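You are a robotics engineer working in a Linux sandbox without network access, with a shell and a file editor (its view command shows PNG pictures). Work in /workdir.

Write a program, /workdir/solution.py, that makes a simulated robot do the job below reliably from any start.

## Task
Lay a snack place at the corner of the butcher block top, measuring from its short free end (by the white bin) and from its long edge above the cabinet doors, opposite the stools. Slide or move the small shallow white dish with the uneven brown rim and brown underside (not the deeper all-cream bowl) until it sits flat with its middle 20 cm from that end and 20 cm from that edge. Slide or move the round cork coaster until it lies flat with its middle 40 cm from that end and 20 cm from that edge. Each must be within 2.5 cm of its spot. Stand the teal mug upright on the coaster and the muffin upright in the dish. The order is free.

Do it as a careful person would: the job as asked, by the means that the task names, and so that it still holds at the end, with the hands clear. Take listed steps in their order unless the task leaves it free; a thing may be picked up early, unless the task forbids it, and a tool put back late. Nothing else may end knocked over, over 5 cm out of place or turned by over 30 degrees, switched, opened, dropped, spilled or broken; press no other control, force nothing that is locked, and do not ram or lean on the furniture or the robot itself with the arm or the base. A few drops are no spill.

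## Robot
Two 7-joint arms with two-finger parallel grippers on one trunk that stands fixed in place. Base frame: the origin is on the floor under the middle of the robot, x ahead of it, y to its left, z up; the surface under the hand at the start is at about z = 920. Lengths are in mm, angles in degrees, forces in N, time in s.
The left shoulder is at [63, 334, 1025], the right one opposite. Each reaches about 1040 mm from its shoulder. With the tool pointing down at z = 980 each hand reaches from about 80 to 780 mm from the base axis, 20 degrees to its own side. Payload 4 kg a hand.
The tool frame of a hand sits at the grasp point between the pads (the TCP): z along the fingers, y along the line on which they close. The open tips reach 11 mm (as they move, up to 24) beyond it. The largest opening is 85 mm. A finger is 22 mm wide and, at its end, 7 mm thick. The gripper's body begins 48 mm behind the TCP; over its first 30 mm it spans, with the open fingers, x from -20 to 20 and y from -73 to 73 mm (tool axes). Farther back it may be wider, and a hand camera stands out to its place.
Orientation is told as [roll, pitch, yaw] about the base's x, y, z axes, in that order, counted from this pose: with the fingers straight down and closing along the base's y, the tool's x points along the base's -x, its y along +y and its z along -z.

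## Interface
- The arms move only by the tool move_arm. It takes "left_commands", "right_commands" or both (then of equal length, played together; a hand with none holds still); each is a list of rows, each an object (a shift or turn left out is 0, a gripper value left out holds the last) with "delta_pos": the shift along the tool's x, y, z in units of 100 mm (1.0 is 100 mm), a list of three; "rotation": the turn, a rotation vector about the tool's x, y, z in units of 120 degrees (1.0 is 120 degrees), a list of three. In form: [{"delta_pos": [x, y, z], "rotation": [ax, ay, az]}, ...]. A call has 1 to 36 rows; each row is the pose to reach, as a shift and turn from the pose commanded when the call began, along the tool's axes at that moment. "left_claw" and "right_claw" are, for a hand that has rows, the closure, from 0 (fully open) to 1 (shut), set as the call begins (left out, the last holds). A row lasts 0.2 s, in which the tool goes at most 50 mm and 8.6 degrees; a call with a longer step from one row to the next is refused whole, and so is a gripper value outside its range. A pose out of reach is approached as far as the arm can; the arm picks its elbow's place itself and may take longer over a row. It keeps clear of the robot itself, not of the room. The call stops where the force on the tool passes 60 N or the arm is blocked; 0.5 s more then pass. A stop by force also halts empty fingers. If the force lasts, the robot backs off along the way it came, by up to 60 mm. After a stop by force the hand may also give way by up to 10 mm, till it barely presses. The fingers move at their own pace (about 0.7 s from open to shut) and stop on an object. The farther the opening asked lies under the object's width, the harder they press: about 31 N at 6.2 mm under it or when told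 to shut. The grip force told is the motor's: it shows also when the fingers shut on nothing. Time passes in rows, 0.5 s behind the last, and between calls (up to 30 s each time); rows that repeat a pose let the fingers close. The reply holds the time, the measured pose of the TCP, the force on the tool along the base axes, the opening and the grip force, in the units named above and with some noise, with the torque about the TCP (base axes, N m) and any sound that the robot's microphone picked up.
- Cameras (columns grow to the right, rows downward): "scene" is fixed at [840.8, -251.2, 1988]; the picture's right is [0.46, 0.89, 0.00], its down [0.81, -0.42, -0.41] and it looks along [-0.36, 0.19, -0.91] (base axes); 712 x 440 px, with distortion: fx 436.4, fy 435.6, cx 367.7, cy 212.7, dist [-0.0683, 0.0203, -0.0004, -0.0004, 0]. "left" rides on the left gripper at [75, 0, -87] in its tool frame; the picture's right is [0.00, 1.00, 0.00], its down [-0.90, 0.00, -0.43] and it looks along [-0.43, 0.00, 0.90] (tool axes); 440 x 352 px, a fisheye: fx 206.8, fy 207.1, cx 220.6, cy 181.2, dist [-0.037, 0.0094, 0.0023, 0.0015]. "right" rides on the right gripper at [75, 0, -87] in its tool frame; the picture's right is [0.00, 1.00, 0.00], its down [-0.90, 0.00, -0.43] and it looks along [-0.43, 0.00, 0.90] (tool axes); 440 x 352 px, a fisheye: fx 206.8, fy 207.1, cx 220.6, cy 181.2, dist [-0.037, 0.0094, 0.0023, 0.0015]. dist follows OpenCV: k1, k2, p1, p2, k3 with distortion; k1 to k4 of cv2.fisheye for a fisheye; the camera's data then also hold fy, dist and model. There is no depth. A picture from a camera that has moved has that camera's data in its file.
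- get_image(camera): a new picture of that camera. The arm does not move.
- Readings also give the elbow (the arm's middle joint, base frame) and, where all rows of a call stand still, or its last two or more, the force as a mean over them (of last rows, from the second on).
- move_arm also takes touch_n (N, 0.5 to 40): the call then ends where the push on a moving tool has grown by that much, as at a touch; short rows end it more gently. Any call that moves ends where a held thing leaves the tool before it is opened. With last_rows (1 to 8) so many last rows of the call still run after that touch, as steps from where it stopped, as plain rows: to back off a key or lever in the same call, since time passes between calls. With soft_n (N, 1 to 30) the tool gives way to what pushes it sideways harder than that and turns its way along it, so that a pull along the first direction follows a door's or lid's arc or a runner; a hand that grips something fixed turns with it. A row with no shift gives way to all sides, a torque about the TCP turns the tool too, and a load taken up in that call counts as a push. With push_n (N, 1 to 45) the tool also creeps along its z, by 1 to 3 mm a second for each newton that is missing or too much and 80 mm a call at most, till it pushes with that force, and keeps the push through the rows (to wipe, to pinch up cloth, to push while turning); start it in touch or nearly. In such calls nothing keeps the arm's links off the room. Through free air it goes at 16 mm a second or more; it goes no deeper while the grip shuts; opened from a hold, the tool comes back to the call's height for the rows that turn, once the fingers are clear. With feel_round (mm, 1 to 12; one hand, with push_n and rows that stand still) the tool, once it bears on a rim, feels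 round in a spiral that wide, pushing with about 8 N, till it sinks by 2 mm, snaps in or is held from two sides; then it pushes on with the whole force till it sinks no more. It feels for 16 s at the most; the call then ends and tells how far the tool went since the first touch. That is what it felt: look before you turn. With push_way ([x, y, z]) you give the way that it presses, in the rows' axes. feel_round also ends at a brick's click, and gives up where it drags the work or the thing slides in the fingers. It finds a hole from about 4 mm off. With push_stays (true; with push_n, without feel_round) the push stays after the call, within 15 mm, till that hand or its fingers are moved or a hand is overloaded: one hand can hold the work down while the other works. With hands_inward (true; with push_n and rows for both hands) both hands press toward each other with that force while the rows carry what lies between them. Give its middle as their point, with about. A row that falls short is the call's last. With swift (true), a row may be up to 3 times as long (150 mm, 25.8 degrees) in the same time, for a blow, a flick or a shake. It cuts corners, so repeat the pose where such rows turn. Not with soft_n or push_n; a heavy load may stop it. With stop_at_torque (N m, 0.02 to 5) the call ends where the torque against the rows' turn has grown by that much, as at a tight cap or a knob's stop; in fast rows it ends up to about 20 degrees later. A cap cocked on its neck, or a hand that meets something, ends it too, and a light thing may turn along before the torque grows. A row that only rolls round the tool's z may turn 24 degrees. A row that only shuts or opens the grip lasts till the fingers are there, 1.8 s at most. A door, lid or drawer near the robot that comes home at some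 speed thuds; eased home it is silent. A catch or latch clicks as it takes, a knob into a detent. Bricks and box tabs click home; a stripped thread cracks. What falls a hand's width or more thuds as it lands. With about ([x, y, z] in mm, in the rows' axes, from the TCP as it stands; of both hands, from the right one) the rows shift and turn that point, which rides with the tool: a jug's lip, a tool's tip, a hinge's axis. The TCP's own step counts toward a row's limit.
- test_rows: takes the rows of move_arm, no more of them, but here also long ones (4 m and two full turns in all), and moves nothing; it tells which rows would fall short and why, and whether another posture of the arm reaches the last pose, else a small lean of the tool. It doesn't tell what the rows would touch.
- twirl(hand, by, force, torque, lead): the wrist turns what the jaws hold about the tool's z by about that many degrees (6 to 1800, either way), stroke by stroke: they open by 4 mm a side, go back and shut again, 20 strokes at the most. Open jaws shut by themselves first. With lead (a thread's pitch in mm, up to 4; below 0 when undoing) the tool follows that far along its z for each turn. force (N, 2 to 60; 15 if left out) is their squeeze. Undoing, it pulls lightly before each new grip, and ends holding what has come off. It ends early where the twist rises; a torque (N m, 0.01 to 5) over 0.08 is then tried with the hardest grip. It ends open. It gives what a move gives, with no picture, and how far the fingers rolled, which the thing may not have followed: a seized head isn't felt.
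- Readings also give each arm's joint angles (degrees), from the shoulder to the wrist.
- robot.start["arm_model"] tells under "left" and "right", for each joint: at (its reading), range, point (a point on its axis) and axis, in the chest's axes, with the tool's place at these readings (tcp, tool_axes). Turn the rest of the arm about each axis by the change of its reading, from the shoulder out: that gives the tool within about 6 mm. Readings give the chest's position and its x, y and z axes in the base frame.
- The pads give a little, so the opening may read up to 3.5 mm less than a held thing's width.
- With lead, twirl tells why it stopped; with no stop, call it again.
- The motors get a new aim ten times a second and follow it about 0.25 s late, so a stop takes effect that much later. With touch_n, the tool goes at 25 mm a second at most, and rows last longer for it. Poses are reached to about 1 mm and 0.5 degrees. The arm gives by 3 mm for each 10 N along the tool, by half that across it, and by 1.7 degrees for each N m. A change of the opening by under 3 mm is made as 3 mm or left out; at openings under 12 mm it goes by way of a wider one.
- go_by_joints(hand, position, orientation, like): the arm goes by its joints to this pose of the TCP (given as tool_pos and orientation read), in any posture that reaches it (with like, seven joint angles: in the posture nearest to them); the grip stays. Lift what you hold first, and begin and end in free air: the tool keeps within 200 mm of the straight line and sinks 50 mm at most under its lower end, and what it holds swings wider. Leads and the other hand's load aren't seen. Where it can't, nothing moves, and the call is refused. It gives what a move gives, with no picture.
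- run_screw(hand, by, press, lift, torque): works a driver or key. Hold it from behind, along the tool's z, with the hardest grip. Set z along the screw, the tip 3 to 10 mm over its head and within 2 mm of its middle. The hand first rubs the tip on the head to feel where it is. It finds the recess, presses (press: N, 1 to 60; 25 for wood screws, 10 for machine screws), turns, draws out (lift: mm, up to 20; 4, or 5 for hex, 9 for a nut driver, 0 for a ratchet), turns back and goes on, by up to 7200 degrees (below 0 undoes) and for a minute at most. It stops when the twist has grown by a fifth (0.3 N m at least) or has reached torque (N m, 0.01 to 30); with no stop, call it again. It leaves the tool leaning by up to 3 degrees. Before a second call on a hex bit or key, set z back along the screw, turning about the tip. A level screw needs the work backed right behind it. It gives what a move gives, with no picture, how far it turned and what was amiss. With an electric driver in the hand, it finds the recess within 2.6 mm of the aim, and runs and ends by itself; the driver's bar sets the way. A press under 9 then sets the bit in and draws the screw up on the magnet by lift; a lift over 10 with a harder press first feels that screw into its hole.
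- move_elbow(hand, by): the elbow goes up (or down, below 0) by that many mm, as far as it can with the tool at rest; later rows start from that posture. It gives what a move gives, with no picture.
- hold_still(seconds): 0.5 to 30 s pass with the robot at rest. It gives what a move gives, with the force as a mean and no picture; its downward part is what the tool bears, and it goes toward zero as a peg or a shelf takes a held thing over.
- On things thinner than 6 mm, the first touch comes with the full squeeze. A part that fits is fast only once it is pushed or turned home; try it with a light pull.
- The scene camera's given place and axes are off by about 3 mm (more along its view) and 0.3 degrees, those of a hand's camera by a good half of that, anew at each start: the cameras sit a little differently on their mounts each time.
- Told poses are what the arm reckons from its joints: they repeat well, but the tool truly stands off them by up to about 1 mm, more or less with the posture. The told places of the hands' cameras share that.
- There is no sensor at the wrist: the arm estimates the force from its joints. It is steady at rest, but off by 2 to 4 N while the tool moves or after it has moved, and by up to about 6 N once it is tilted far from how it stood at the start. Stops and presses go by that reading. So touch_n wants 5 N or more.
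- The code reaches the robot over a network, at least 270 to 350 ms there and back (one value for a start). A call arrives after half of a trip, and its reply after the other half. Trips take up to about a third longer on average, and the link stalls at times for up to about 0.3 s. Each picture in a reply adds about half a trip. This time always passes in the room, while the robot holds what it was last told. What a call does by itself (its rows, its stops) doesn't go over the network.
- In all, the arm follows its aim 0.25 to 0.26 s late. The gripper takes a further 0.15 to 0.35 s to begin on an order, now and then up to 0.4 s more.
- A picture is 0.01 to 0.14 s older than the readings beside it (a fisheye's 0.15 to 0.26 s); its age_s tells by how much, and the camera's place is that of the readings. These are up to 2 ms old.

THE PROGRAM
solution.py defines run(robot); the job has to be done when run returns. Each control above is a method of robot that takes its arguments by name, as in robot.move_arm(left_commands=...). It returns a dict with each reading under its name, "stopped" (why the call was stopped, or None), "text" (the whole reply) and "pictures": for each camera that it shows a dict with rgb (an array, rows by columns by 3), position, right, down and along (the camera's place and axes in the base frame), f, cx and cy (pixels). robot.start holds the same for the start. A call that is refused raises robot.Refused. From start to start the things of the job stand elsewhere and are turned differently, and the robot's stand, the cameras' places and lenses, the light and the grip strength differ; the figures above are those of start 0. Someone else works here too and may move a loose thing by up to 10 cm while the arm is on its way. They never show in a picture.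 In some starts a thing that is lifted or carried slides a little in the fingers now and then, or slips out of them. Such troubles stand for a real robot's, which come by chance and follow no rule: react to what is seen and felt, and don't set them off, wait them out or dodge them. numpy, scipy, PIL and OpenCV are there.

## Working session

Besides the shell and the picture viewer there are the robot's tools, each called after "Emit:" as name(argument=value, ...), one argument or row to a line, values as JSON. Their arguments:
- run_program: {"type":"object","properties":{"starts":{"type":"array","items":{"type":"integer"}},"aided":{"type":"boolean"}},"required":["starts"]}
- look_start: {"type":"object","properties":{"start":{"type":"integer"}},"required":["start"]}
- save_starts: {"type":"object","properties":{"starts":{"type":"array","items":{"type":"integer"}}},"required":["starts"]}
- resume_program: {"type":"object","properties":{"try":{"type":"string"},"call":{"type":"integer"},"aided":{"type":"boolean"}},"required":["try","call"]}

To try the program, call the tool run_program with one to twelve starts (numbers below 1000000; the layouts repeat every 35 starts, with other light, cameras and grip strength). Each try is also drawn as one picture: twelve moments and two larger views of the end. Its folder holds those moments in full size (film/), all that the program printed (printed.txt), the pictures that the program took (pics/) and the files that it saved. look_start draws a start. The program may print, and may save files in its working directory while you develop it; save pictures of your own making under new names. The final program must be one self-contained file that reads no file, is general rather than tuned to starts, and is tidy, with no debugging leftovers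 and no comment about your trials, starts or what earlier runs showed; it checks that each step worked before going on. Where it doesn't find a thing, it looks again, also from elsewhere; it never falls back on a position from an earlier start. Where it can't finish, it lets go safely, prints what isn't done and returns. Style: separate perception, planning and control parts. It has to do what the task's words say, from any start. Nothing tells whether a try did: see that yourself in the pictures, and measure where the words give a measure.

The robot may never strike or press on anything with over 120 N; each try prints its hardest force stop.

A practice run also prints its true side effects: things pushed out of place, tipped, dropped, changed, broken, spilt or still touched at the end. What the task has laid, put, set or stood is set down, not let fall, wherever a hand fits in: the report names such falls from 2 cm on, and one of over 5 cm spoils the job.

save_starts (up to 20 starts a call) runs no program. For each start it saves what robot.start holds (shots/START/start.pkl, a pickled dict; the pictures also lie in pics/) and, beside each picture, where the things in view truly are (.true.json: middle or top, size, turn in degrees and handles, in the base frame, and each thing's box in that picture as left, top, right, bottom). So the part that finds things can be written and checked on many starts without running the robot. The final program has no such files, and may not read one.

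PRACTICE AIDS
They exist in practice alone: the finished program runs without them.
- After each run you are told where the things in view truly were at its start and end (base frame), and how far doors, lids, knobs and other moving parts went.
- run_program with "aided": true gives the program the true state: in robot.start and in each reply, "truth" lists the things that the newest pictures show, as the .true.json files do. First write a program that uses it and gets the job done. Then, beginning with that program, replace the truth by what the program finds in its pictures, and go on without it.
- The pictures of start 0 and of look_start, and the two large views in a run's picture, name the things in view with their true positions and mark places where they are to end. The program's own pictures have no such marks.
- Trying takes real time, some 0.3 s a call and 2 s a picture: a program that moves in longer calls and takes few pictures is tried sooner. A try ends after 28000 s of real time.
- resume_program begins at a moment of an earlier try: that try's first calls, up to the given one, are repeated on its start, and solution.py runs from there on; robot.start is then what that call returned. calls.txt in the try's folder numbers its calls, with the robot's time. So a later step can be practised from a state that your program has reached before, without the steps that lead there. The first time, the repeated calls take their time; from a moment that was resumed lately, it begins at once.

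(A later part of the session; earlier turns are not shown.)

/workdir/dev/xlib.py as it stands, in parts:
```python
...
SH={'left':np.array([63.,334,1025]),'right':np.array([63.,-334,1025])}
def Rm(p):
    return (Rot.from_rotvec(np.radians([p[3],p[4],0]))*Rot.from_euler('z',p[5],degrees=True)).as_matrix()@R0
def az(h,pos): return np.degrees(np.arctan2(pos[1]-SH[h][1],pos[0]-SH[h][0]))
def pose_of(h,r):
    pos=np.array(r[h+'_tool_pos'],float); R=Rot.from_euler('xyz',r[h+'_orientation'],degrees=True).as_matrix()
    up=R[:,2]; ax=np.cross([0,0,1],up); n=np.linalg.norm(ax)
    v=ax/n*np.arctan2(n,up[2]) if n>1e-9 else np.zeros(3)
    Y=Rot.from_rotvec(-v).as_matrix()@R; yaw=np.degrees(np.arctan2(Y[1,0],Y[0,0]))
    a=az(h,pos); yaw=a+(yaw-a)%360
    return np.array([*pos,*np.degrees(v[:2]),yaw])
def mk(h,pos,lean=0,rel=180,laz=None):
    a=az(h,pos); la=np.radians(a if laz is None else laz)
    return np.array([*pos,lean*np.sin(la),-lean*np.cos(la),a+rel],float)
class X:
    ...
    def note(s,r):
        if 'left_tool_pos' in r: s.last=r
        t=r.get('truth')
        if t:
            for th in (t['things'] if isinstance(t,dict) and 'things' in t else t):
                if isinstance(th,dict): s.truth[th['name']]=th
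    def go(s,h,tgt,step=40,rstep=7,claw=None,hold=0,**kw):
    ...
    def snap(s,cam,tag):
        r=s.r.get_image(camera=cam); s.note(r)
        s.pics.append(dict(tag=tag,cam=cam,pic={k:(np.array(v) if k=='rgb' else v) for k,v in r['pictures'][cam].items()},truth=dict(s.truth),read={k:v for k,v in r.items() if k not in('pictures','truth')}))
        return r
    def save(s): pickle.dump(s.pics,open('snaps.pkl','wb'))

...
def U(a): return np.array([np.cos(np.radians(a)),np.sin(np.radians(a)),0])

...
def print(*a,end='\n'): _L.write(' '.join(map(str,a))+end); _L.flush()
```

```bash
cd /workdir && cat dev/xlib.py dev/cam.py dev/t1.py dev/t2.py dev/sheet.py
```

```text
import numpy as np, pickle, time
np.set_printoptions(suppress=True,linewidth=200)
from scipy.spatial.transform import Rotation as Rot
R0=np.diag([-1.,1,-1])
SH={'left':np.array([63.,334,1025]),'right':np.array([63.,-334,1025])}
def Rm(p):
    return (Rot.from_rotvec(np.radians([p[3],p[4],0]))*Rot.from_euler('z',p[5],degrees=True)).as_matrix()@R0
def az(h,pos): return np.degrees(np.arctan2(pos[1]-SH[h][1],pos[0]-SH[h][0]))
def pose_of(h,r):
    pos=np.array(r[h+'_tool_pos'],float); R=Rot.from_euler('xyz',r[h+'_orientation'],degrees=True).as_matrix()
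    up=R[:,2]; ax=np.cross([0,0,1],up); n=np.linalg.norm(ax)
    v=ax/n*np.arctan2(n,up[2]) if n>1e-9 else np.zeros(3)
    Y=Rot.from_rotvec(-v).as_matrix()@R; yaw=np.degrees(np.arctan2(Y[1,0],Y[0,0]))
    a=az(h,pos); yaw=a+(yaw-a)%360
    return np.array([*pos,*np.degrees(v[:2]),yaw])
def mk(h,pos,lean=0,rel=180,laz=None):
    a=az(h,pos); la=np.radians(a if laz is None else laz)
    return np.array([*pos,lean*np.sin(la),-lean*np.cos(la),a+rel],float)
class X:
    def __init__(s,robot):
        s.r=robot; s.last=robot.start; s.cmd={h:pose_of(h,s.last) for h in SH}; s.pics=[]; s.truth={}; s.note(s.last)
    def note(s,r):
        if 'left_tool_pos' in r: s.last=r
        t=r.get('truth')
        if t:
            for th in (t['things'] if isinstance(t,dict) and 'things' in t else t):
                if isinstance(th,dict): s.truth[th['name']]=th
    def go(s,h,tgt,step=40,rstep=7,claw=None,hold=0,**kw):
        a=s.cmd[h]; tgt=np.array(tgt,float)
        n=max(1,int(np.ceil(max(np.linalg.norm(tgt[:3]-a[:3])/step,np.linalg.norm(tgt[3:]-a[3:])/rstep))))
        ps=[a+(tgt-a)*(i+1)/n for i in range(n)]+[tgt]*hold
        while ps:
            ch,ps=ps[:36],ps[36:]; b=s.cmd[h]; Rb=Rm(b)
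            rows=[{'delta_pos':(Rb.T@(p[:3]-b[:3])/100).tolist(),'rotation':(Rot.from_matrix(Rb.T@Rm(p)).as_rotvec(degrees=True)/120).tolist()} for p in ch]
            k={h+'_commands':rows,**kw}
            if claw is not None: k[h+'_claw']=claw
            r=s.r.move_arm(**k); s.note(r); s.cmd[h]=ch[-1].copy()
            if r['stopped']:
                print('STOP',r['stopped']); s.cmd[h]=pose_of(h,r); break
        m=pose_of(h,r)
        print(f"t={r['time_s']} {h} at",m.round(1),'err',(m-tgt).round(1),'F',r[h+'_wrist_force'],'w',r[h+'_width'],r[h+'_finger_force'])
        return r
    def snap(s,cam,tag):
        r=s.r.get_image(camera=cam); s.note(r)
        s.pics.append(dict(tag=tag,cam=cam,pic={k:(np.array(v) if k=='rgb' else v) for k,v in r['pictures'][cam].items()},truth=dict(s.truth),read={k:v for k,v in r.items() if k not in('pictures','truth')}))
        return r
    def save(s): pickle.dump(s.pics,open('snaps.pkl','wb'))

def reach(h,p): return np.linalg.norm(p[:3]-Rm(p)[:,2]*309.5-SH[h])
def U(a): return np.array([np.cos(np.radians(a)),np.sin(np.radians(a)),0])

_L=open('log.txt','w')
def print(*a,end='\n'): _L.write(' '.join(map(str,a))+end); _L.flush()
import numpy as np, cv2, pickle, json
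class Cam:
    def __init__(s,p):
        s.rgb=np.asarray(p['rgb']); s.pos=np.array(p['position'],float)
        s.R=np.array([p['right'],p['down'],p['along']],float)
        s.fx=p['f']; s.fy=p.get('fy',p['f']); s.cx=p['cx']; s.cy=p['cy']
        s.k=np.array(p.get('dist',np.zeros(5)),float); s.fish=p.get('model')=='fisheye'
    def proj(s,P):
        q=(np.asarray(P,float)-s.pos)@s.R.T
        x,y,z=q[...,0],q[...,1],q[...,2]
        if s.fish:
            r=np.hypot(x,y)+1e-9; t=np.arctan2(r,z); t2=t*t
            d=t*(1+t2*(s.k[0]+t2*(s.k[1]+t2*(s.k[2]+t2*s.k[3]))))
            a,b=x/r*d,y/r*d
        else:
            x=x/z;y=y/z;r2=x*x+y*y;k1,k2,p1,p2,k3=s.k
            g=1+r2*(k1+r2*(k2+r2*k3))
            a=x*g+2*p1*x*y+p2*(r2+2*x*x); b=y*g+p1*(r2+2*y*y)+2*p2*x*y
        return np.stack([s.cx+s.fx*a,s.cy+s.fy*b],-1)
    def ortho(s,x0,x1,y0,y1,z,res=2.0):
        xs=np.arange(x0,x1,res); ys=np.arange(y0,y1,res)
        X,Y=np.meshgrid(xs,ys,indexing='ij')
        uv=s.proj(np.stack([X,Y,np.full_like(X,z)],-1)).astype(np.float32)
        return cv2.remap(s.rgb,uv[...,0],uv[...,1],cv2.INTER_CUBIC)
def load(i):
    s=pickle.load(open(f'/workdir/shots/{i}/start.pkl','rb'))
    t={th['name']:th for th in json.load(open(f'/workdir/shots/{i}/pics/000_scene.true.json'))['things']}
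    return s,t
import sys,pickle,glob; sys.path.insert(0,'dev')
from cam import load
exec(open('src/a_head.py').read()+open('src/b_perc.py').read())
np.set_printoptions(precision=2,suppress=True,linewidth=200)
TN=dict(dish='game dish',coaster='coaster',mug='mug',muffin='muffin')
def true_xy(t,n):
    c=np.array(t[TN[n]]['centre'][:2])
    return c-19.5*unit(t['mug']['yaw']) if n=='mug' else c
if __name__=='__main__':
  R={n:[] for n in TN}
  for i in range(80):
    s,t=load(i); v=View(s['pictures']['scene']); tx,ty,_=t['butcher block top']['top']; ex,ey=tx-510,ty+730
    g=Grid((ex-80,ey-1200),(ex+800,ey+80),2.0); ok=(g.xy[...,0]>ex)&(g.xy[...,1]<ey)
    for n in TN:
        c=candidates(n,v,g,ok); p=true_xy(t,n)
        good=[(a,distance(b,p)) for a,b in c if distance(b,p)<30]; bad=[(a,b) for a,b in c if distance(b,p)>=30 and not(n=='dish' and distance(b,(ex+430,ey-1040))<50)]
        gs,e=good[0] if good else (0,99); bs=bad[0][0] if bad else 0
        R[n].append((gs,e,bs))
        if gs<1.5*bs or gs<.25: print(i,n,'good %.2f err %.0f bad %.2f'%(gs,e,bs), bad[0][1]-(ex,ey) if bad else '')
  for n in R: print(n); print(np.percentile(R[n],[0,10,50,90,100],axis=0).T)
import sys; sys.path.insert(0,'dev')
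from t1 import *
def dataset(scene=range(80),hand=True):
    for i in scene:
        s,t=load(i); yield f's{i}','scene',View(s['pictures']['scene']),t
    if hand:
      for d in sorted(glob.glob('runs/009_*')):
        for k,s in enumerate(pickle.load(open(d+'/snaps.pkl','rb'))):
            yield f'{d[5:]}:{k}',s['tag'] if s['cam']!='scene' else 'scene',View(s['pic']),s['truth']
def corner(t): tx,ty,_=t['butcher block top']['top']; return tx-510,ty+730
if __name__=='__main__':
  F={}
  for name,tag,v,t in dataset(range(0,80,2)):
    ex,ey=corner(t)
    g=Grid((ex-80,ey-1200),(ex+800,ey+80),2.0); ok=(g.xy[...,0]>ex)&(g.xy[...,1]<ey)
    if tag!='scene': ok&=distance(g.xy,v.position[:2])<200
    for n in ('coaster','muffin'):
        P=Plan(v,g,SHAPES[n].ring_height); C=P.colours; r=SHAPES[n].ring_radius
        sc=likeness(n,P); pk=(sc==ndimage.maximum_filter(sc,30))&(sc>.3)&ok
        def sd(f,a): return np.sqrt(np.maximum(P.share(f*f,0,a)-P.share(f,0,a)**2,0))
        red=smooth(C.red,1.2); blue=smooth(C.blue,1.2); L=smooth(C.light,1); hp=np.abs(L-smooth(C.light,4))
        f=np.stack([sc,P.roundness(r,max(2,1.3*P.grain)+(5 if n=='muffin' else 0)),P.share(P.specks(),0,32),P.share(C.red,0,r-10),P.share(C.blue,0,r-10),P.share(C.light,0,r-10),sd(red,r-8),sd(blue,r-8),P.share(hp,0,r-12),P.share(C.grey,0,r-6)],-1)
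        for xy,ff in zip(g.xy[pk],f[pk]):
            F.setdefault((n,tag=='scene',bool(distance(xy,true_xy(t,n))<25)),[]).append(ff)
  np.set_printoptions(precision=3)
  print('score round specks red blue light sdred sdblue hp grey')
  for k in sorted(F): print(k,len(F[k])); print(np.percentile(F[k],[0,5,50,95,100],axis=0))
import sys,pickle,numpy as np,cv2
S=pickle.load(open(sys.argv[1]+'/snaps.pkl','rb'))
pat=sys.argv[2] if len(sys.argv)>2 else ''
ims=[cv2.putText(s['pic']['rgb'].copy(),f"{i} {s['tag']}",(5,20),0,.6,(255,0,0),2) for i,s in enumerate(S) if s['cam']!='scene' and pat in s['tag']]
while len(ims)%4: ims.append(np.zeros_like(ims[0]))
cv2.imwrite('dev/s.png',np.vstack([np.hstack(ims[j:j+4]) for j in range(0,len(ims),4)])[...,::-1])
```

View /workdir/start0/pics/000_scene.png

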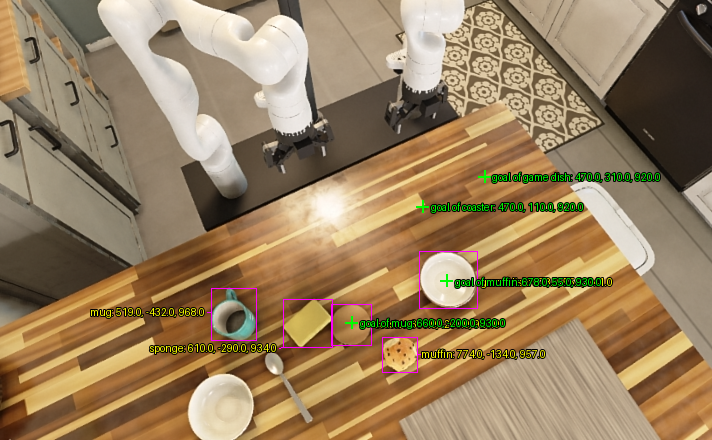

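```bash
cd /workdir && cat dev/e2.py dev/e4.py dev/e5.py; ls runs; python dev/sheet.py runs/009_start11
```

```text
def run(robot):
    x=X(robot)
    T=lambda n:np.array(x.truth[n]['centre'],float)
    def U(a): return np.array([np.cos(np.radians(a)),np.sin(np.radians(a)),0])
    def show(tag,*ns):
        x.snap('scene',tag)
        for n in ns: print('   ',tag,x.truth[n])
    try:
        x.go('left',mk('left',[200,600,1220],0,180))
        x.go('right',mk('right',[200,-600,1220],0,180))
        for c in [.04,.08,.12,.16,.2,.3,.4,.5,.6,.7,.8,.9,1,0]:
            print(c,end=' '); x.go('right',x.cmd['right'],claw=c)
        show('s')
        tx,ty,_=x.truth['butcher block top']['top']; gd=np.array([tx-310,ty+530,0]); gc=gd-[0,200,0]
        # dish
        h='left'; di=T('game dish'); a=az(h,di)
        p=di-U(a)*62; p[2]=962-2
        g=mk(h,p,22,90,a); ax=Rm(g)[:,2]
        up=g.copy(); up[:3]-=ax*70
        hi=up.copy(); hi[2]=1150
        x.go(h,hi,claw=.55); x.go(h,up); x.snap(h,'dish pre'); x.go(h,g,step=10,touch_n=8); x.go(h,g,claw=1); x.snap(h,'dish grip'); show('gripped','game dish')
        e=g.copy(); e[:2]+=gd[:2]-di[:2]
        x.go(h,e,step=20); x.snap(h,'dish end'); show('slid','game dish'); x.go(h,e,claw=.55); e[:3]-=ax*70; x.go(h,e); e[2]=1200; x.go(h,e)
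        x.go('left',mk('left',[200,600,1220],0,180),claw=0); show('done','game dish')
        # muffin
        h='right'; mf=T('muffin'); p=mf.copy(); p[2]=966
        g=mk(h,p,35,180); ax=Rm(g)[:,2]; up=g.copy(); up[:3]-=ax*80; hi=up.copy(); hi[2]=1150
        x.go(h,hi); x.go(h,up); x.snap(h,'mf pre'); x.go(h,g,step=10,touch_n=6); x.snap(h,'mf at')
        for c in np.arange(.04,.5,.04):
            print(c,end=' '); r=x.go(h,g,claw=float(c),hold=2)
            if r[h+'_finger_force']>2.5: break
        x.snap(h,'mf grip'); l=g.copy(); l[2]+=15; x.go(h,l,step=8,hold=3); x.snap(h,'mf lift'); show('lift','muffin')
        l[2]+=45; x.go(h,l,step=15)
        di=T('game dish'); e=mk(h,[di[0],di[1],l[2]],35,180); x.go(h,e,step=25); x.snap(h,'mf over'); show('over','muffin')
        for dz in (25,16,12,9,6):
            e[2]=966+dz; x.go(h,e,step=8,hold=3); show(f'dz{dz}','muffin')
        x.snap(h,'mf down'); x.go(h,e,claw=0); e[:3]-=Rm(e)[:,2]*80; x.go(h,e,step=15); x.snap(h,'mf left'); show('left','muffin','game dish'); e[2]=1150; x.go(h,e)
        # coaster
        co=T('coaster'); g=mk(h,[co[0],co[1],1100]); x.go(h,g,claw=.6); g[2]=965; x.go(h,g); g[2]=935; x.go(h,g,step=3,touch_n=6); x.snap(h,'co touch')
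        g=x.cmd[h].copy(); x.go(h,g,hold=6,push_n=10)
        g=x.cmd[h]=pose_of(h,x.last); g=g.copy(); g[:2]+=(gc-co)[:2]/2; x.go(h,g,step=15,push_n=10); x.snap(h,'co mid'); show('mid','coaster')
        g=x.cmd[h]=pose_of(h,x.last); g=g.copy(); g[:2]+=(gc-co)[:2]/2; x.go(h,g,step=15); x.snap(h,'co end'); g[2]=1150; x.go(h,g); show('end','coaster')
        # mug
        m=T('mug'); yw=x.truth['mug']['yaw']; m=m-U(yw)*19.5; a=az(h,m)
        p=m+U(a-90)*37; p[2]=1005; g=mk(h,p,0,180); g[5]=a+180; up=g.copy(); up[2]=1150
        x.go(h,up,claw=.6); up[2]=1060; x.go(h,up); x.snap(h,'mug pre'); x.go(h,g,step=10,touch_n=8); x.go(h,g,claw=1,hold=3); x.snap(h,'mug grip'); show('grip','mug')
        l=g.copy(); l[2]+=18; x.go(h,l,step=8,hold=3); x.snap(h,'mug lift'); show('lift','mug')
        l[2]+=30; x.go(h,l); l[0]-=100; x.go(h,l,step=25); co=T('coaster'); l[:2]=g[:2]+(co-m)[:2]; x.go(h,l,step=25,hold=3); x.snap(h,'mug over'); show('over','mug')
        l[2]=g[2]+16; x.go(h,l); l[2]=g[2]; x.go(h,l,step=2,touch_n=5); show('down','mug'); l=x.cmd[h].copy(); x.go(h,l,claw=.6); l[2]=1150; x.go(h,l,step=20)
        x.go('right',mk('right',[200,-600,1220],0,180)); show('fin','mug','coaster','muffin','game dish')
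    finally: x.save()
PLAN={774:(62,966),814:(58,966),806:(54,966),631:(62,966),782:(58,966),816:(60,966),734:(62,958),783:(64,956)}
def run(robot):
    x=X(robot)
    T=lambda n:np.array(x.truth[n]['centre'],float)
    try:
        val,zz=PLAN[int(T('muffin')[0])]; print('MODE',val,zz)
        h='right'; mf=T('muffin'); p=mf.copy(); p[2]=zz
        def rec(tag,r):
            x.note(r); t=x.truth['muffin']; m=pose_of(h,r)
            print('REC',tag,r['time_s'],'w',r[h+'_width'],'f',r[h+'_finger_force'],'rel',(T('muffin')-m[:3]).round(0),'z',t['centre'][2],'tilt',t['tilt'],'yaw',t['yaw'],(r['stopped'] or '')[:60])
        lean=next(l for l in range(20,60,2) if reach(h,mk(h,p+[0,0,40],l))<718)
        g=mk(h,p,lean,180); ax=Rm(g)[:,2]; up=g.copy(); up[:3]-=ax*80; hi=up.copy(); hi[:3]-=ax*100
        x.go(h,hi); x.go(h,up)
        for cyc in range(3):
            x.snap(h,'mf pre')
            g[:2]=T('muffin')[:2]; up=g.copy(); up[:3]-=ax*80; x.go(h,up)
            rec('at',x.go(h,g,step=15))
            rec('close',x.go(h,g,claw=float(1-val/85)))
            for k in range(3): rec('hold',robot.hold_still(seconds=.5))
            l=g.copy(); l[2]+=12; rec('lift',x.go(h,l,step=6)); x.snap(h,'mf lift')
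            for k in range(2):
                m=l.copy(); m[1]+=20; rec('mv',x.go(h,m,step=7)); rec('mv',x.go(h,l,step=7))
            rec('down',x.go(h,g,step=4)); rec('open',x.go(h,g,claw=0)); x.go(h,up,step=20)
    finally: x.save()
def run(robot):
    x=X(robot)
    T=lambda n:np.array(x.truth[n]['centre'],float)
    def look(h,p,tag,d=170):
        for l in range(16,60,2):
            g=mk(h,p,l); g[:3]-=Rm(g)[:,2]*d
            if reach(h,g)<720: break
        a=x.cmd[h].copy()
        if a[2]<1100: a[2]=1100; x.go(h,a)
        x.go(h,g,step=48,rstep=8); x.snap(h,tag)
    try:
        x.go('left',mk('left',[200,600,1220],0,180),rstep=8)
        x.go('right',mk('right',[200,-600,1220],0,180),rstep=8)
        x.snap('scene','park')
        tx,ty,_=x.truth['butcher block top']['top']; ex,ey=tx-510,ty+730
        look('left',[ex+130,ey-150,920],'corner',260)
        look('left',T('game dish'),'dish'); look('left',T('game dish'),'dish',100)
        x.go('left',mk('left',[400,334,1220],0,180)); x.go('left',mk('left',[200,600,1220],0,180))
        m=T('mug')-U(x.truth['mug']['yaw'])*19.5; m[2]=1015
        look('right',m,'mug',140)
        look('right',[ex+430,ey-1040,960],'bowl')
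        look('right',T('coaster'),'coaster')
        look('right',T('muffin'),'muffin'); look('right',T('muffin')+[0,0,8],'muffin',80)
    finally: x.save()
003_start0
004_start0
005_start0
005_start1
005_start2
005_start3
005_start4
005_start5
005_start6
005_start7
005_start8
005_start9
006_start0
006_start1
006_start2
006_start4
006_start5
006_start7
006_start8
006_start9
009_start11
009_start14
009_start16
009_start18
009_start21
009_start23
009_start28
009_start32
```

View /workdir/dev/s.png

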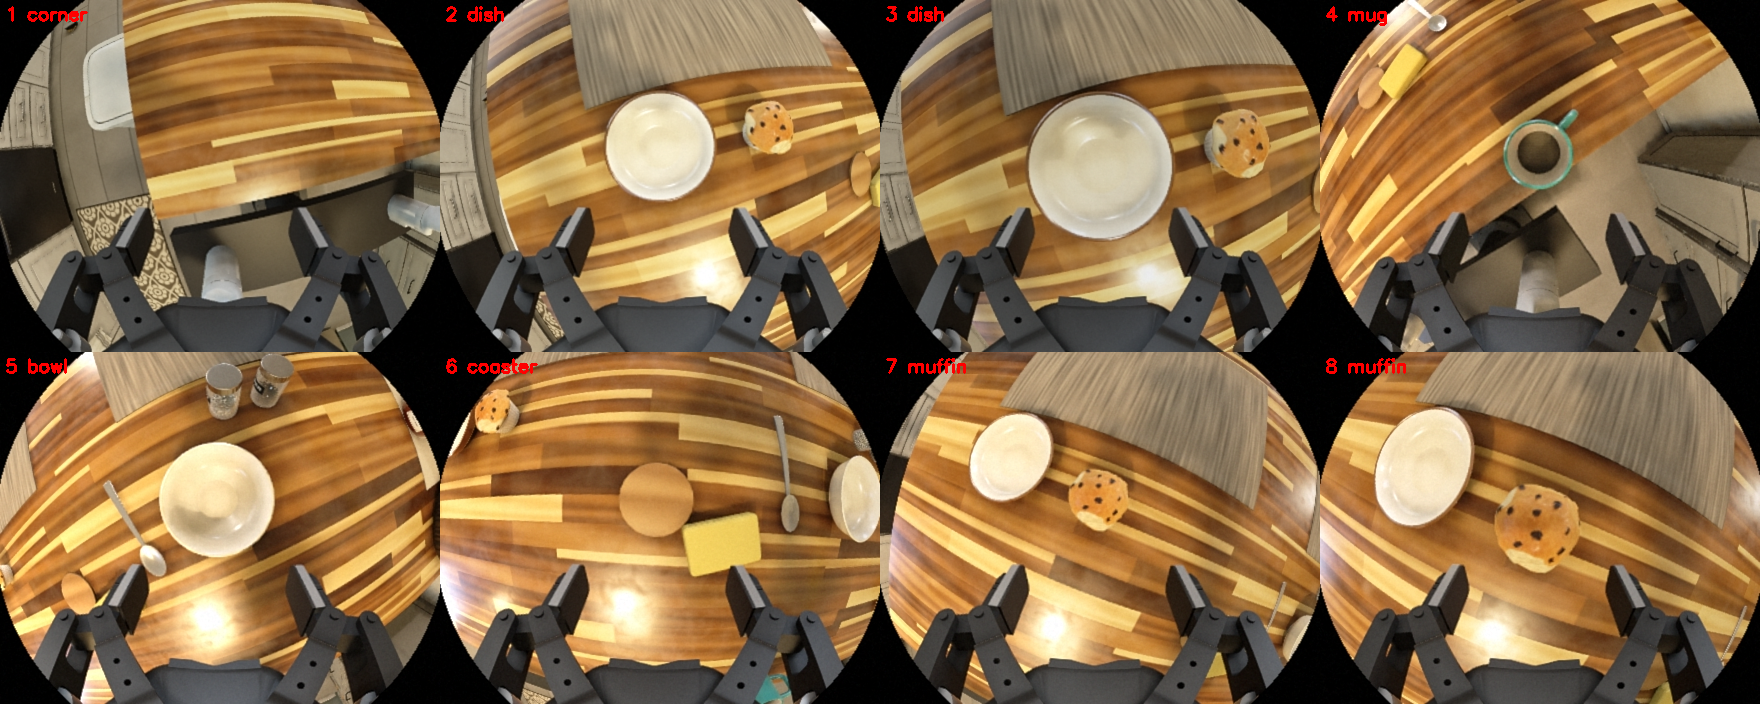

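```bash
cd /workdir && cat > dev/e6.py <<'E'
def run(robot):
    x=X(robot)
    T=lambda n:np.array(x.truth[n]['centre'],float)
    def rec(tag,r):
        x.note(r); t=x.truth['mug']; m=pose_of(h,r); c=T('mug')-U(t['yaw'])*19.5
        print('REC',tag,r['time_s'],'w',r[h+'_width'],'f',r[h+'_finger_force'],'F',r[h+'_wrist_force'],'rel',(c-m[:3]).round(0),'z',t['centre'][2],'tilt',t['tilt'],'yaw',t['yaw'],(r['stopped'] or '')[:70])
    try:
        h='right'
        x.go('left',mk('left',[200,600,1220],0,180),rstep=8)
        x.go(h,mk(h,[330,-400,1200],0,180),rstep=8); x.snap(h,'look'); x.snap('scene','s')
        for lean,depth in ((0,15),(14,15),(0,22)):
            yw=x.truth['mug']['yaw']; m=T('mug')-U(yw)*19.5; a=az(h,m)
            side=max((90,-90),key=lambda s:abs((a+s-yw+180)%360-180))
            def G(m,lift=0,back=0):
                a=az(h,m); p=m+U(a+side)*37; p[2]=1015-depth+lift; g=mk(h,p,lean,180,a); g[5]=a+180; g[:3]-=Rm(g)[:,2]*back; return g
            x.go(h,G(m,0,150),claw=.6); x.go(h,G(m,0,60)); x.snap(h,'mug pre')
            yw=x.truth['mug']['yaw']; m=T('mug')-U(yw)*19.5; a=az(h,m); x.go(h,G(m,0,60))
            print('MODE',lean,depth,'r',np.hypot(*(m-SH[h])[:2]))
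            rec('at',x.go(h,G(m),step=10,touch_n=8)); rec('close',x.go(h,G(m),claw=1)); x.snap(h,'mug grip')
            rec('lift',x.go(h,G(m,18),step=6)); x.snap(h,'mug lift')
            m2=m+[0,50,0]
            for k in range(2):
                rec('mv',x.go(h,G(m2,18),step=12)); rec('mv',x.go(h,G(m,18),step=12))
            x.snap(h,'mug moved')
            rec('down',x.go(h,G(m,-6),step=2,touch_n=5)); g=x.cmd[h].copy(); rec('open',x.go(h,g,claw=.6)); rec('up',x.go(h,G(m,0,60),step=15))
    finally: x.save()
E
cat dev/xlib.py dev/e6.py > solution.py; for d in runs/006_*; do echo == $d; grep -hE "MODE|REC (at|close|lift|open)" $d/log.txt $d/printed.txt 2>/dev/null | cut -c1-130; done
```

```text
== runs/006_start0
MODE 62 966
REC at 10.6 w 85.3 f 0.1 rel [ 0. -0. -8.] z 957.0 tilt 0 yaw 104.0 
REC close 12.0 w 64.5 f 5.1 rel [  1.  -0. -11.] z 957.0 tilt 0 yaw 103.0 
REC lift 17.2 w 64.0 f 3.8 rel [  1.   0. -10.] z 967.0 tilt 0 yaw 103.0 
REC open 26.4 w 85.3 f 0.1 rel [ 1.  0. -9.] z 957.0 tilt 0 yaw 103.0 
REC at 31.6 w 85.3 f 0.0 rel [  0.   0. -10.] z 957.0 tilt 0 yaw 103.0 
REC close 34.2 w 63.2 f 4.4 rel [  1.   0. -10.] z 957.0 tilt 0 yaw 103.0 
REC lift 39.9 w 62.4 f 0.0 rel [  4.   1. -20.] z 958.0 tilt 1 yaw 102.0 
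REC open 50.0 w 84.8 f 0.1 rel [ 3.  1. -8.] z 957.0 tilt 0 yaw 102.0 
REC at 56.1 w 84.8 f 0.0 rel [ 0. -0. -8.] z 957.0 tilt 0 yaw 102.0 
REC close 57.7 w 63.2 f 3.1 rel [ 0.  1. -9.] z 957.0 tilt 0 yaw 102.0 
REC lift 63.0 w 62.9 f 2.2 rel [ 1.  0. -8.] z 969.0 tilt 0 yaw 102.0 
REC open 72.3 w 85.3 f 0.0 rel [ 2. -0. -8.] z 957.0 tilt 0 yaw 101.0 
== runs/006_start1
MODE 58 966
REC at 11.1 w 85.1 f 0.1 rel [ 0.  1. -8.] z 957.0 tilt 0 yaw 100.0 
REC close 13.3 w 60.0 f 5.0 rel [  2.  -2. -10.] z 958.0 tilt 0 yaw 101.0 
REC lift 18.6 w 59.3 f 3.5 rel [ 1. -1. -9.] z 969.0 tilt 0 yaw 101.0 
REC open 27.8 w 85.1 f 0.1 rel [ 1. -2. -9.] z 957.0 tilt 0 yaw 101.0 
REC at 32.9 w 85.1 f 0.1 rel [-0.  1. -8.] z 957.0 tilt 0 yaw 101.0 
REC close 34.9 w 58.9 f 4.2 rel [  0.  -1. -10.] z 957.0 tilt 0 yaw 101.0 
REC lift 40.1 w 57.4 f 6.5 rel [  1.  -1. -11.] z 966.0 tilt 0 yaw 102.0 
REC open 49.2 w 84.7 f 0.0 rel [ 1. -2. -9.] z 957.0 tilt 0 yaw 102.0 
REC at 54.3 w 84.7 f 0.0 rel [ 0.  1. -9.] z 957.0 tilt 0 yaw 102.0 
REC close 56.4 w 58.9 f 3.8 rel [  1.  -1. -10.] z 957.0 tilt 0 yaw 102.0 
REC lift 61.6 w 55.9 f 4.8 rel [ 1. -1. -9.] z 969.0 tilt 0 yaw 102.0 
REC open 70.8 w 85.1 f 0.1 rel [  1.  -2. -10.] z 957.0 tilt 0 yaw 102.0 
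== runs/006_start2
MODE 54 966
REC at 10.4 w 85.3 f 0.0 rel [ 0.  1. -9.] z 957.0 tilt 0 yaw -156.0 
REC close 13.0 w 55.1 f 4.7 rel [  2.   1. -10.] z 957.0 tilt 0 yaw -153.0 
REC lift 18.2 w 55.7 f 5.2 rel [ 1.  1. -9.] z 968.0 tilt 0 yaw -153.0 
REC open 27.6 w 85.3 f 0.1 rel [ 1.  1. -9.] z 957.0 tilt 0 yaw -153.0 
REC at 33.0 w 85.3 f 0.1 rel [ 0.  0. -9.] z 957.0 tilt 0 yaw -153.0 
REC close 35.7 w 61.5 f 20.2 rel [ 1.  1. -9.] z 958.0 tilt 0 yaw -151.0 stopped in row 1 (right hand): the held thing left the to
REC lift 40.9 w 53.9 f 2.5 rel [ 2.  2. -7.] z 971.0 tilt 0 yaw -149.0 
REC open 50.1 w 85.3 f 0.1 rel [ 3.  1. -9.] z 957.0 tilt 0 yaw -148.0 
REC at 55.4 w 85.3 f 0.0 rel [-0.  0. -9.] z 957.0 tilt 0 yaw -148.0 
REC close 57.2 w 52.5 f 4.1 rel [ -0.   0. -10.] z 957.0 tilt 0 yaw -146.0 
REC lift 62.4 w 52.5 f 2.8 rel [  0.   0. -10.] z 968.0 tilt 0 yaw -145.0 
REC open 72.1 w 85.3 f 0.0 rel [ 0. -0. -9.] z 957.0 tilt 0 yaw -145.0 
== runs/006_start4
MODE 62 966
REC at 10.0 w 85.2 f 0.0 rel [ 0.  0. -9.] z 957.0 tilt 0 yaw -90.0 
REC close 11.4 w 65.3 f 6.3 rel [  1.   0. -12.] z 957.0 tilt 0 yaw -90.0 
REC lift 16.6 w 64.1 f 4.3 rel [  2.   0. -11.] z 967.0 tilt 0 yaw -90.0 
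REC open 25.6 w 85.2 f 0.0 rel [ 2.  0. -9.] z 957.0 tilt 0 yaw -90.0 
REC at 30.6 w 85.2 f 0.0 rel [-0.  1. -9.] z 957.0 tilt 0 yaw -90.0 
REC close 32.0 w 65.3 f 7.3 rel [  1.  -0. -10.] z 958.0 tilt 0 yaw -89.0 
REC lift 37.1 w 64.1 f 4.0 rel [  1.   0. -11.] z 967.0 tilt 0 yaw -89.0 
REC open 46.0 w 85.2 f 0.0 rel [ 2.  0. -9.] z 957.0 tilt 0 yaw -89.0 
REC at 51.0 w 85.2 f 0.0 rel [-0. -0. -9.] z 957.0 tilt 0 yaw -89.0 
REC close 52.5 w 65.3 f 7.0 rel [  1.   0. -10.] z 958.0 tilt 0 yaw -89.0 
REC lift 57.6 w 64.1 f 4.4 rel [  1.   0. -11.] z 966.0 tilt 0 yaw -89.0 
REC open 66.5 w 85.2 f 0.0 rel [  2.   1. -10.] z 957.0 tilt 0 yaw -89.0 
== runs/006_start5
MODE 58 966
REC at 11.2 w 85.0 f 0.2 rel [ 0.  1. -8.] z 957.0 tilt 0 yaw 26.0 
REC close 13.1 w 59.5 f 4.4 rel [  1.   3. -10.] z 957.0 tilt 1 yaw 22.0 
REC lift 18.3 w 59.5 f 3.7 rel [  1.   3. -10.] z 967.0 tilt 1 yaw 22.0 
REC open 27.4 w 85.0 f 0.1 rel [ 1.  3. -8.] z 957.0 tilt 0 yaw 22.0 
REC at 32.6 w 85.0 f 0.0 rel [ 0.  0. -8.] z 957.0 tilt 0 yaw 22.0 
REC close 34.2 w 59.5 f 4.8 rel [  1.   3. -10.] z 957.0 tilt 0 yaw 20.0 
REC lift 39.4 w 59.5 f 2.7 rel [ -4.   2. -14.] z 964.0 tilt 24 yaw 20.0 
REC open 48.5 w 85.0 f 0.1 rel [-21.   1.  -9.] z 957.0 tilt 0 yaw 18.0 
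REC at 53.7 w 85.0 f 0.1 rel [ 1.  0. -8.] z 957.0 tilt 0 yaw 18.0 
REC close 55.3 w 59.5 f 4.0 rel [  2.   2. -11.] z 957.0 tilt 0 yaw 18.0 
REC lift 60.5 w 59.1 f 3.8 rel [ -3.   2. -14.] z 963.0 tilt 21 yaw 18.0 
REC open 69.8 w 85.0 f 0.0 rel [-17.   0.  -9.] z 957.0 tilt 0 yaw 18.0 
== runs/006_start7
MODE 60 966
REC at 10.6 w 85.2 f 0.1 rel [ -0.  -1. -10.] z 957.0 tilt 0 yaw 99.0 
REC close 12.2 w 60.1 f 9.0 rel [  1.   1. -13.] z 957.0 tilt 0 yaw 99.0 
REC lift 17.4 w 59.5 f 6.5 rel [  0.   1. -12.] z 966.0 tilt 0 yaw 99.0 
REC open 26.6 w 85.2 f 0.0 rel [ 1.  0. -9.] z 957.0 tilt 0 yaw 99.0 
REC at 31.8 w 85.2 f 0.1 rel [ 0. -0. -9.] z 957.0 tilt 0 yaw 99.0 
REC close 34.1 w 59.5 f 7.2 rel [  0.   1. -13.] z 957.0 tilt 0 yaw 98.0 
REC lift 39.4 w 59.5 f 6.5 rel [  1.   1. -14.] z 964.0 tilt 4 yaw 98.0 
REC open 48.8 w 85.2 f 0.0 rel [  1.  -2. -15.] z 957.0 tilt 0 yaw 98.0 
REC at 54.2 w 85.2 f 0.0 rel [  0.  -0. -10.] z 957.0 tilt 0 yaw 98.0 
REC close 56.2 w 60.5 f 6.3 rel [  1.   1. -12.] z 957.0 tilt 0 yaw 98.0 
REC lift 61.4 w 60.1 f 4.8 rel [  0.   1. -11.] z 967.0 tilt 0 yaw 98.0 
REC open 70.5 w 85.2 f 0.2 rel [  0.   1. -10.] z 957.0 tilt 0 yaw 98.0 
== runs/006_start8
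MODE 62 958
REC at 10.2 w 85.1 f 0.1 rel [-0.  0. -1.] z 957.0 tilt 0 yaw -23.0 
REC close 11.6 w 64.1 f 5.5 rel [-1.  2. -4.] z 957.0 tilt 0 yaw -23.0 
REC lift 16.7 w 63.6 f 3.6 rel [-0.  2. -3.] z 967.0 tilt 0 yaw -23.0 
REC open 25.6 w 85.1 f 0.0 rel [ 0.  3. -1.] z 957.0 tilt 0 yaw -23.0 
REC at 31.0 w 85.1 f 0.2 rel [ 0. -0. -1.] z 957.0 tilt 0 yaw -23.0 
REC close 32.6 w 64.1 f 4.6 rel [-1.  3. -4.] z 957.0 tilt 0 yaw -24.0 
REC lift 38.5 w 72.0 f 0.3 rel [  2.   2. -12.] z 958.0 tilt 0 yaw -29.0 stopped in row 2 (right hand): the held thing left the to
REC open 48.3 w 85.1 f 0.0 rel [ 3.  4. -4.] z 957.0 tilt 0 yaw -28.0 
REC at 53.4 w 85.1 f 0.0 rel [-0.  0. -1.] z 957.0 tilt 0 yaw -28.0 
REC close 54.8 w 64.1 f 4.6 rel [-1.  2. -4.] z 957.0 tilt 0 yaw -28.0 
REC lift 59.9 w 63.6 f 3.4 rel [-1.  2. -3.] z 967.0 tilt 0 yaw -28.0 
REC open 68.8 w 85.1 f 0.1 rel [-1.  2. -1.] z 957.0 tilt 0 yaw -28.0 
== runs/006_start9
MODE 64 956
REC at 11.0 w 85.3 f 0.0 rel [-0.  0.  1.] z 957.0 tilt 0 yaw -131.0 
REC close 12.8 w 65.5 f 3.7 rel [ 1. -3. -0.] z 958.0 tilt 0 yaw -132.0 
REC lift 18.1 w 65.2 f 2.1 rel [ 1. -3.  1.] z 968.0 tilt 0 yaw -132.0 
REC open 27.5 w 85.0 f 0.1 rel [ 1. -2.  2.] z 958.0 tilt 0 yaw -132.0 
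REC at 32.8 w 85.0 f 0.1 rel [-0.  0.  2.] z 957.0 tilt 0 yaw -132.0 
REC close 34.4 w 65.2 f 3.7 rel [ 1. -3.  0.] z 958.0 tilt 0 yaw -133.0 
REC lift 39.8 w 64.8 f 2.2 rel [ 1. -3.  0.] z 968.0 tilt 0 yaw -133.0 
REC open 49.2 w 85.0 f 0.0 rel [ 0. -3.  2.] z 958.0 tilt 0 yaw -135.0 
REC at 54.6 w 85.0 f 0.1 rel [-0. -0.  2.] z 957.0 tilt 0 yaw -135.0 
REC close 56.3 w 65.2 f 4.2 rel [ 1. -3.  0.] z 958.0 tilt 0 yaw -137.0 
REC lift 61.6 w 64.8 f 2.1 rel [ 1. -3.  2.] z 969.0 tilt 0 yaw -137.0 
REC open 71.3 w 85.3 f 0.1 rel [ 0. -3.  1.] z 957.0 tilt 0 yaw -137.0 
```

Emit:
run_program(
  starts=[0,1,2,3,5,11],
  aided=true,
)

```text
start 0: the program ran to its end; ended at 92 s after 55 calls; force stops 0; side effects: none; picture: runs/010_start0/film.png
truly, at the start (base frame, mm): game dish middle [678.0, 55.0, 941.0], turned -5.0 degrees; butcher block top top [780.0, -220.0, 920.0], turned 90.0 degrees; coaster middle [660.0, -200.0, 923.0], turned 90.0 degrees; mug middle [519.0, -432.0, 968.0], turned 166.0 degrees; muffin middle [774.0, -134.0, 957.0], turned 104.0 degrees; sponge middle [610.0, -290.0, 934.0]
truly, at the end (base frame, mm): game dish middle [678.0, 55.0, 941.0], turned -5.0 degrees; butcher block top top [780.0, -220.0, 920.0], turned 90.0 degrees; coaster middle [660.0, -200.0, 923.0], turned 90.0 degrees; mug middle [526.0, -438.0, 968.0], turned 158.0 degrees; muffin middle [774.0, -134.0, 957.0], turned 104.0 degrees; bowl middle [700.0, -530.0, 951.0], turned 90.0 degrees; spoon middle [721.0, -390.0, 923.0], turned 98.0 degrees; sponge middle [610.0, -290.0, 934.0]; salt jar cap middle [830.0, -600.0, 1008.0], turned 130.0 degrees; salt jar middle [830.0, -600.0, 966.0], turned 130.0 degrees; pepper jar cap middle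 [825.0, -670.0, 1008.0], turned 150.0 degrees; pepper jar middle [825.0, -670.0, 966.0], turned 150.0 degrees

start 1: the program ran to its end; ended at 91 s after 55 calls; force stops 0; side effects: none; picture: runs/010_start1/film.png
truly, at the start (base frame, mm): game dish middle [496.0, 84.0, 941.0], turned 5.0 degrees; butcher block top top [780.0, -270.0, 920.0], turned 90.0 degrees; coaster middle [660.0, -250.0, 923.0], turned 90.0 degrees; mug middle [305.0, -419.0, 968.0], turned 85.0 degrees; muffin middle [814.0, -309.0, 957.0], turned 100.0 degrees; sponge middle [610.0, -340.0, 934.0]
truly, at the end (base frame, mm): game dish middle [496.0, 84.0, 941.0], turned 5.0 degrees; butcher block top top [780.0, -270.0, 920.0], turned 90.0 degrees; coaster middle [660.0, -250.0, 923.0], turned 90.0 degrees; mug middle [299.0, -428.0, 968.0], turned 89.0 degrees; muffin middle [814.0, -309.0, 957.0], turned 100.0 degrees; sponge middle [610.0, -340.0, 934.0]; spoon middle [721.0, -440.0, 923.0], turned 98.0 degrees; bowl middle [700.0, -580.0, 951.0], turned 90.0 degrees

start 2: the program ran to its end; ended at 92 s after 55 calls; force stops 0; side effects: none; picture: runs/010_start2/film.png
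truly, at the start (base frame, mm): game dish middle [518.0, 254.0, 941.0], turned 133.0 degrees; butcher block top top [780.0, -170.0, 920.0], turned 90.0 degrees; coaster middle [660.0, -150.0, 923.0], turned 90.0 degrees; mug middle [493.0, -252.0, 968.0], turned -76.0 degrees; muffin middle [806.0, 4.0, 957.0], turned -156.0 degrees; sponge middle [610.0, -240.0, 934.0]
truly, at the end (base frame, mm): game dish middle [518.0, 254.0, 941.0], turned 133.0 degrees; butcher block top top [780.0, -170.0, 920.0], turned 90.0 degrees; coaster middle [660.0, -150.0, 923.0], turned 90.0 degrees; mug middle [493.0, -241.0, 968.0], turned -75.0 degrees; muffin middle [806.0, 4.0, 957.0], turned -156.0 degrees; sponge middle [610.0, -240.0, 934.0]; spoon middle [721.0, -340.0, 923.0], turned 98.0 degrees; bowl middle [700.0, -480.0, 951.0], turned 90.0 degrees

start 3: the program ran to its end; ended at 95 s after 55 calls; force stops 0; side effects: none; picture: runs/010_start3/film.png
truly, at the start (base frame, mm): game dish middle [584.0, 72.0, 941.0], turned -64.0 degrees; butcher block top top [830.0, -320.0, 920.0], turned 90.0 degrees; coaster middle [710.0, -300.0, 923.0], turned 90.0 degrees; mug middle [514.0, -499.0, 968.0], turned 87.0 degrees; muffin middle [875.0, 34.0, 957.0], turned -11.0 degrees; sponge middle [660.0, -390.0, 934.0]
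truly, at the end (base frame, mm): game dish middle [584.0, 72.0, 941.0], turned -64.0 degrees; butcher block top top [830.0, -320.0, 920.0], turned 90.0 degrees; coaster middle [710.0, -300.0, 923.0], turned 90.0 degrees; mug middle [513.0, -509.0, 968.0], turned 85.0 degrees; muffin middle [875.0, 34.0, 957.0], turned -11.0 degrees; sponge middle [660.0, -390.0, 934.0]; bowl middle [750.0, -630.0, 951.0], turned 90.0 degrees; spoon middle [771.0, -490.0, 923.0], turned 98.0 degrees; salt jar cap middle [880.0, -700.0, 1008.0], turned 130.0 degrees; salt jar middle [880.0, -700.0, 966.0], turned 130.0 degrees; pepper jar cap middle [875.0, -770.0, 1008.0], turned 150.0 degrees; pepper jar middle [875.0, -770.0, 966.0], turned 150.0 degrees

start 5: the program ran to its end; ended at 89 s after 55 calls; force stops 0; side effects: none; picture: runs/010_start5/film.png
truly, at the start (base frame, mm): game dish middle [648.0, 146.0, 941.0], turned 63.0 degrees; butcher block top top [780.0, -320.0, 920.0], turned 90.0 degrees; coaster middle [660.0, -300.0, 923.0], turned 90.0 degrees; mug middle [475.0, -267.0, 968.0], turned 96.0 degrees; muffin middle [782.0, -313.0, 957.0], turned 28.0 degrees; sponge middle [610.0, -390.0, 934.0]
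truly, at the end (base frame, mm): game dish middle [648.0, 146.0, 941.0], turned 63.0 degrees; butcher block top top [780.0, -320.0, 920.0], turned 90.0 degrees; coaster middle [660.0, -300.0, 923.0], turned 90.0 degrees; mug middle [462.0, -325.0, 968.0], turned 99.0 degrees; muffin middle [782.0, -313.0, 957.0], turned 28.0 degrees; sponge middle [610.0, -390.0, 934.0]; spoon middle [721.0, -490.0, 923.0], turned 98.0 degrees; bowl middle [700.0, -630.0, 951.0], turned 90.0 degrees

start 11: the program ran to its end; ended at 89 s after 55 calls; force stops 0; side effects: none; picture: runs/010_start11/film.png
truly, at the start (base frame, mm): game dish middle [815.0, 107.0, 941.0], turned 8.0 degrees; butcher block top top [780.0, -320.0, 920.0], turned 90.0 degrees; coaster middle [660.0, -300.0, 923.0], turned 90.0 degrees; mug middle [324.0, -529.0, 968.0], turned -75.0 degrees; muffin middle [798.0, -40.0, 957.0], turned 98.0 degrees; sponge middle [610.0, -390.0, 934.0]
truly, at the end (base frame, mm): game dish middle [815.0, 107.0, 941.0], turned 8.0 degrees; butcher block top top [780.0, -320.0, 920.0], turned 90.0 degrees; coaster middle [660.0, -300.0, 923.0], turned 90.0 degrees; mug middle [328.0, -523.0, 968.0], turned -76.0 degrees; muffin middle [798.0, -40.0, 957.0], turned 98.0 degrees; sponge middle [610.0, -390.0, 934.0]; spoon middle [721.0, -490.0, 923.0], turned 98.0 degrees; bowl middle [700.0, -630.0, 951.0], turned 90.0 degrees
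```

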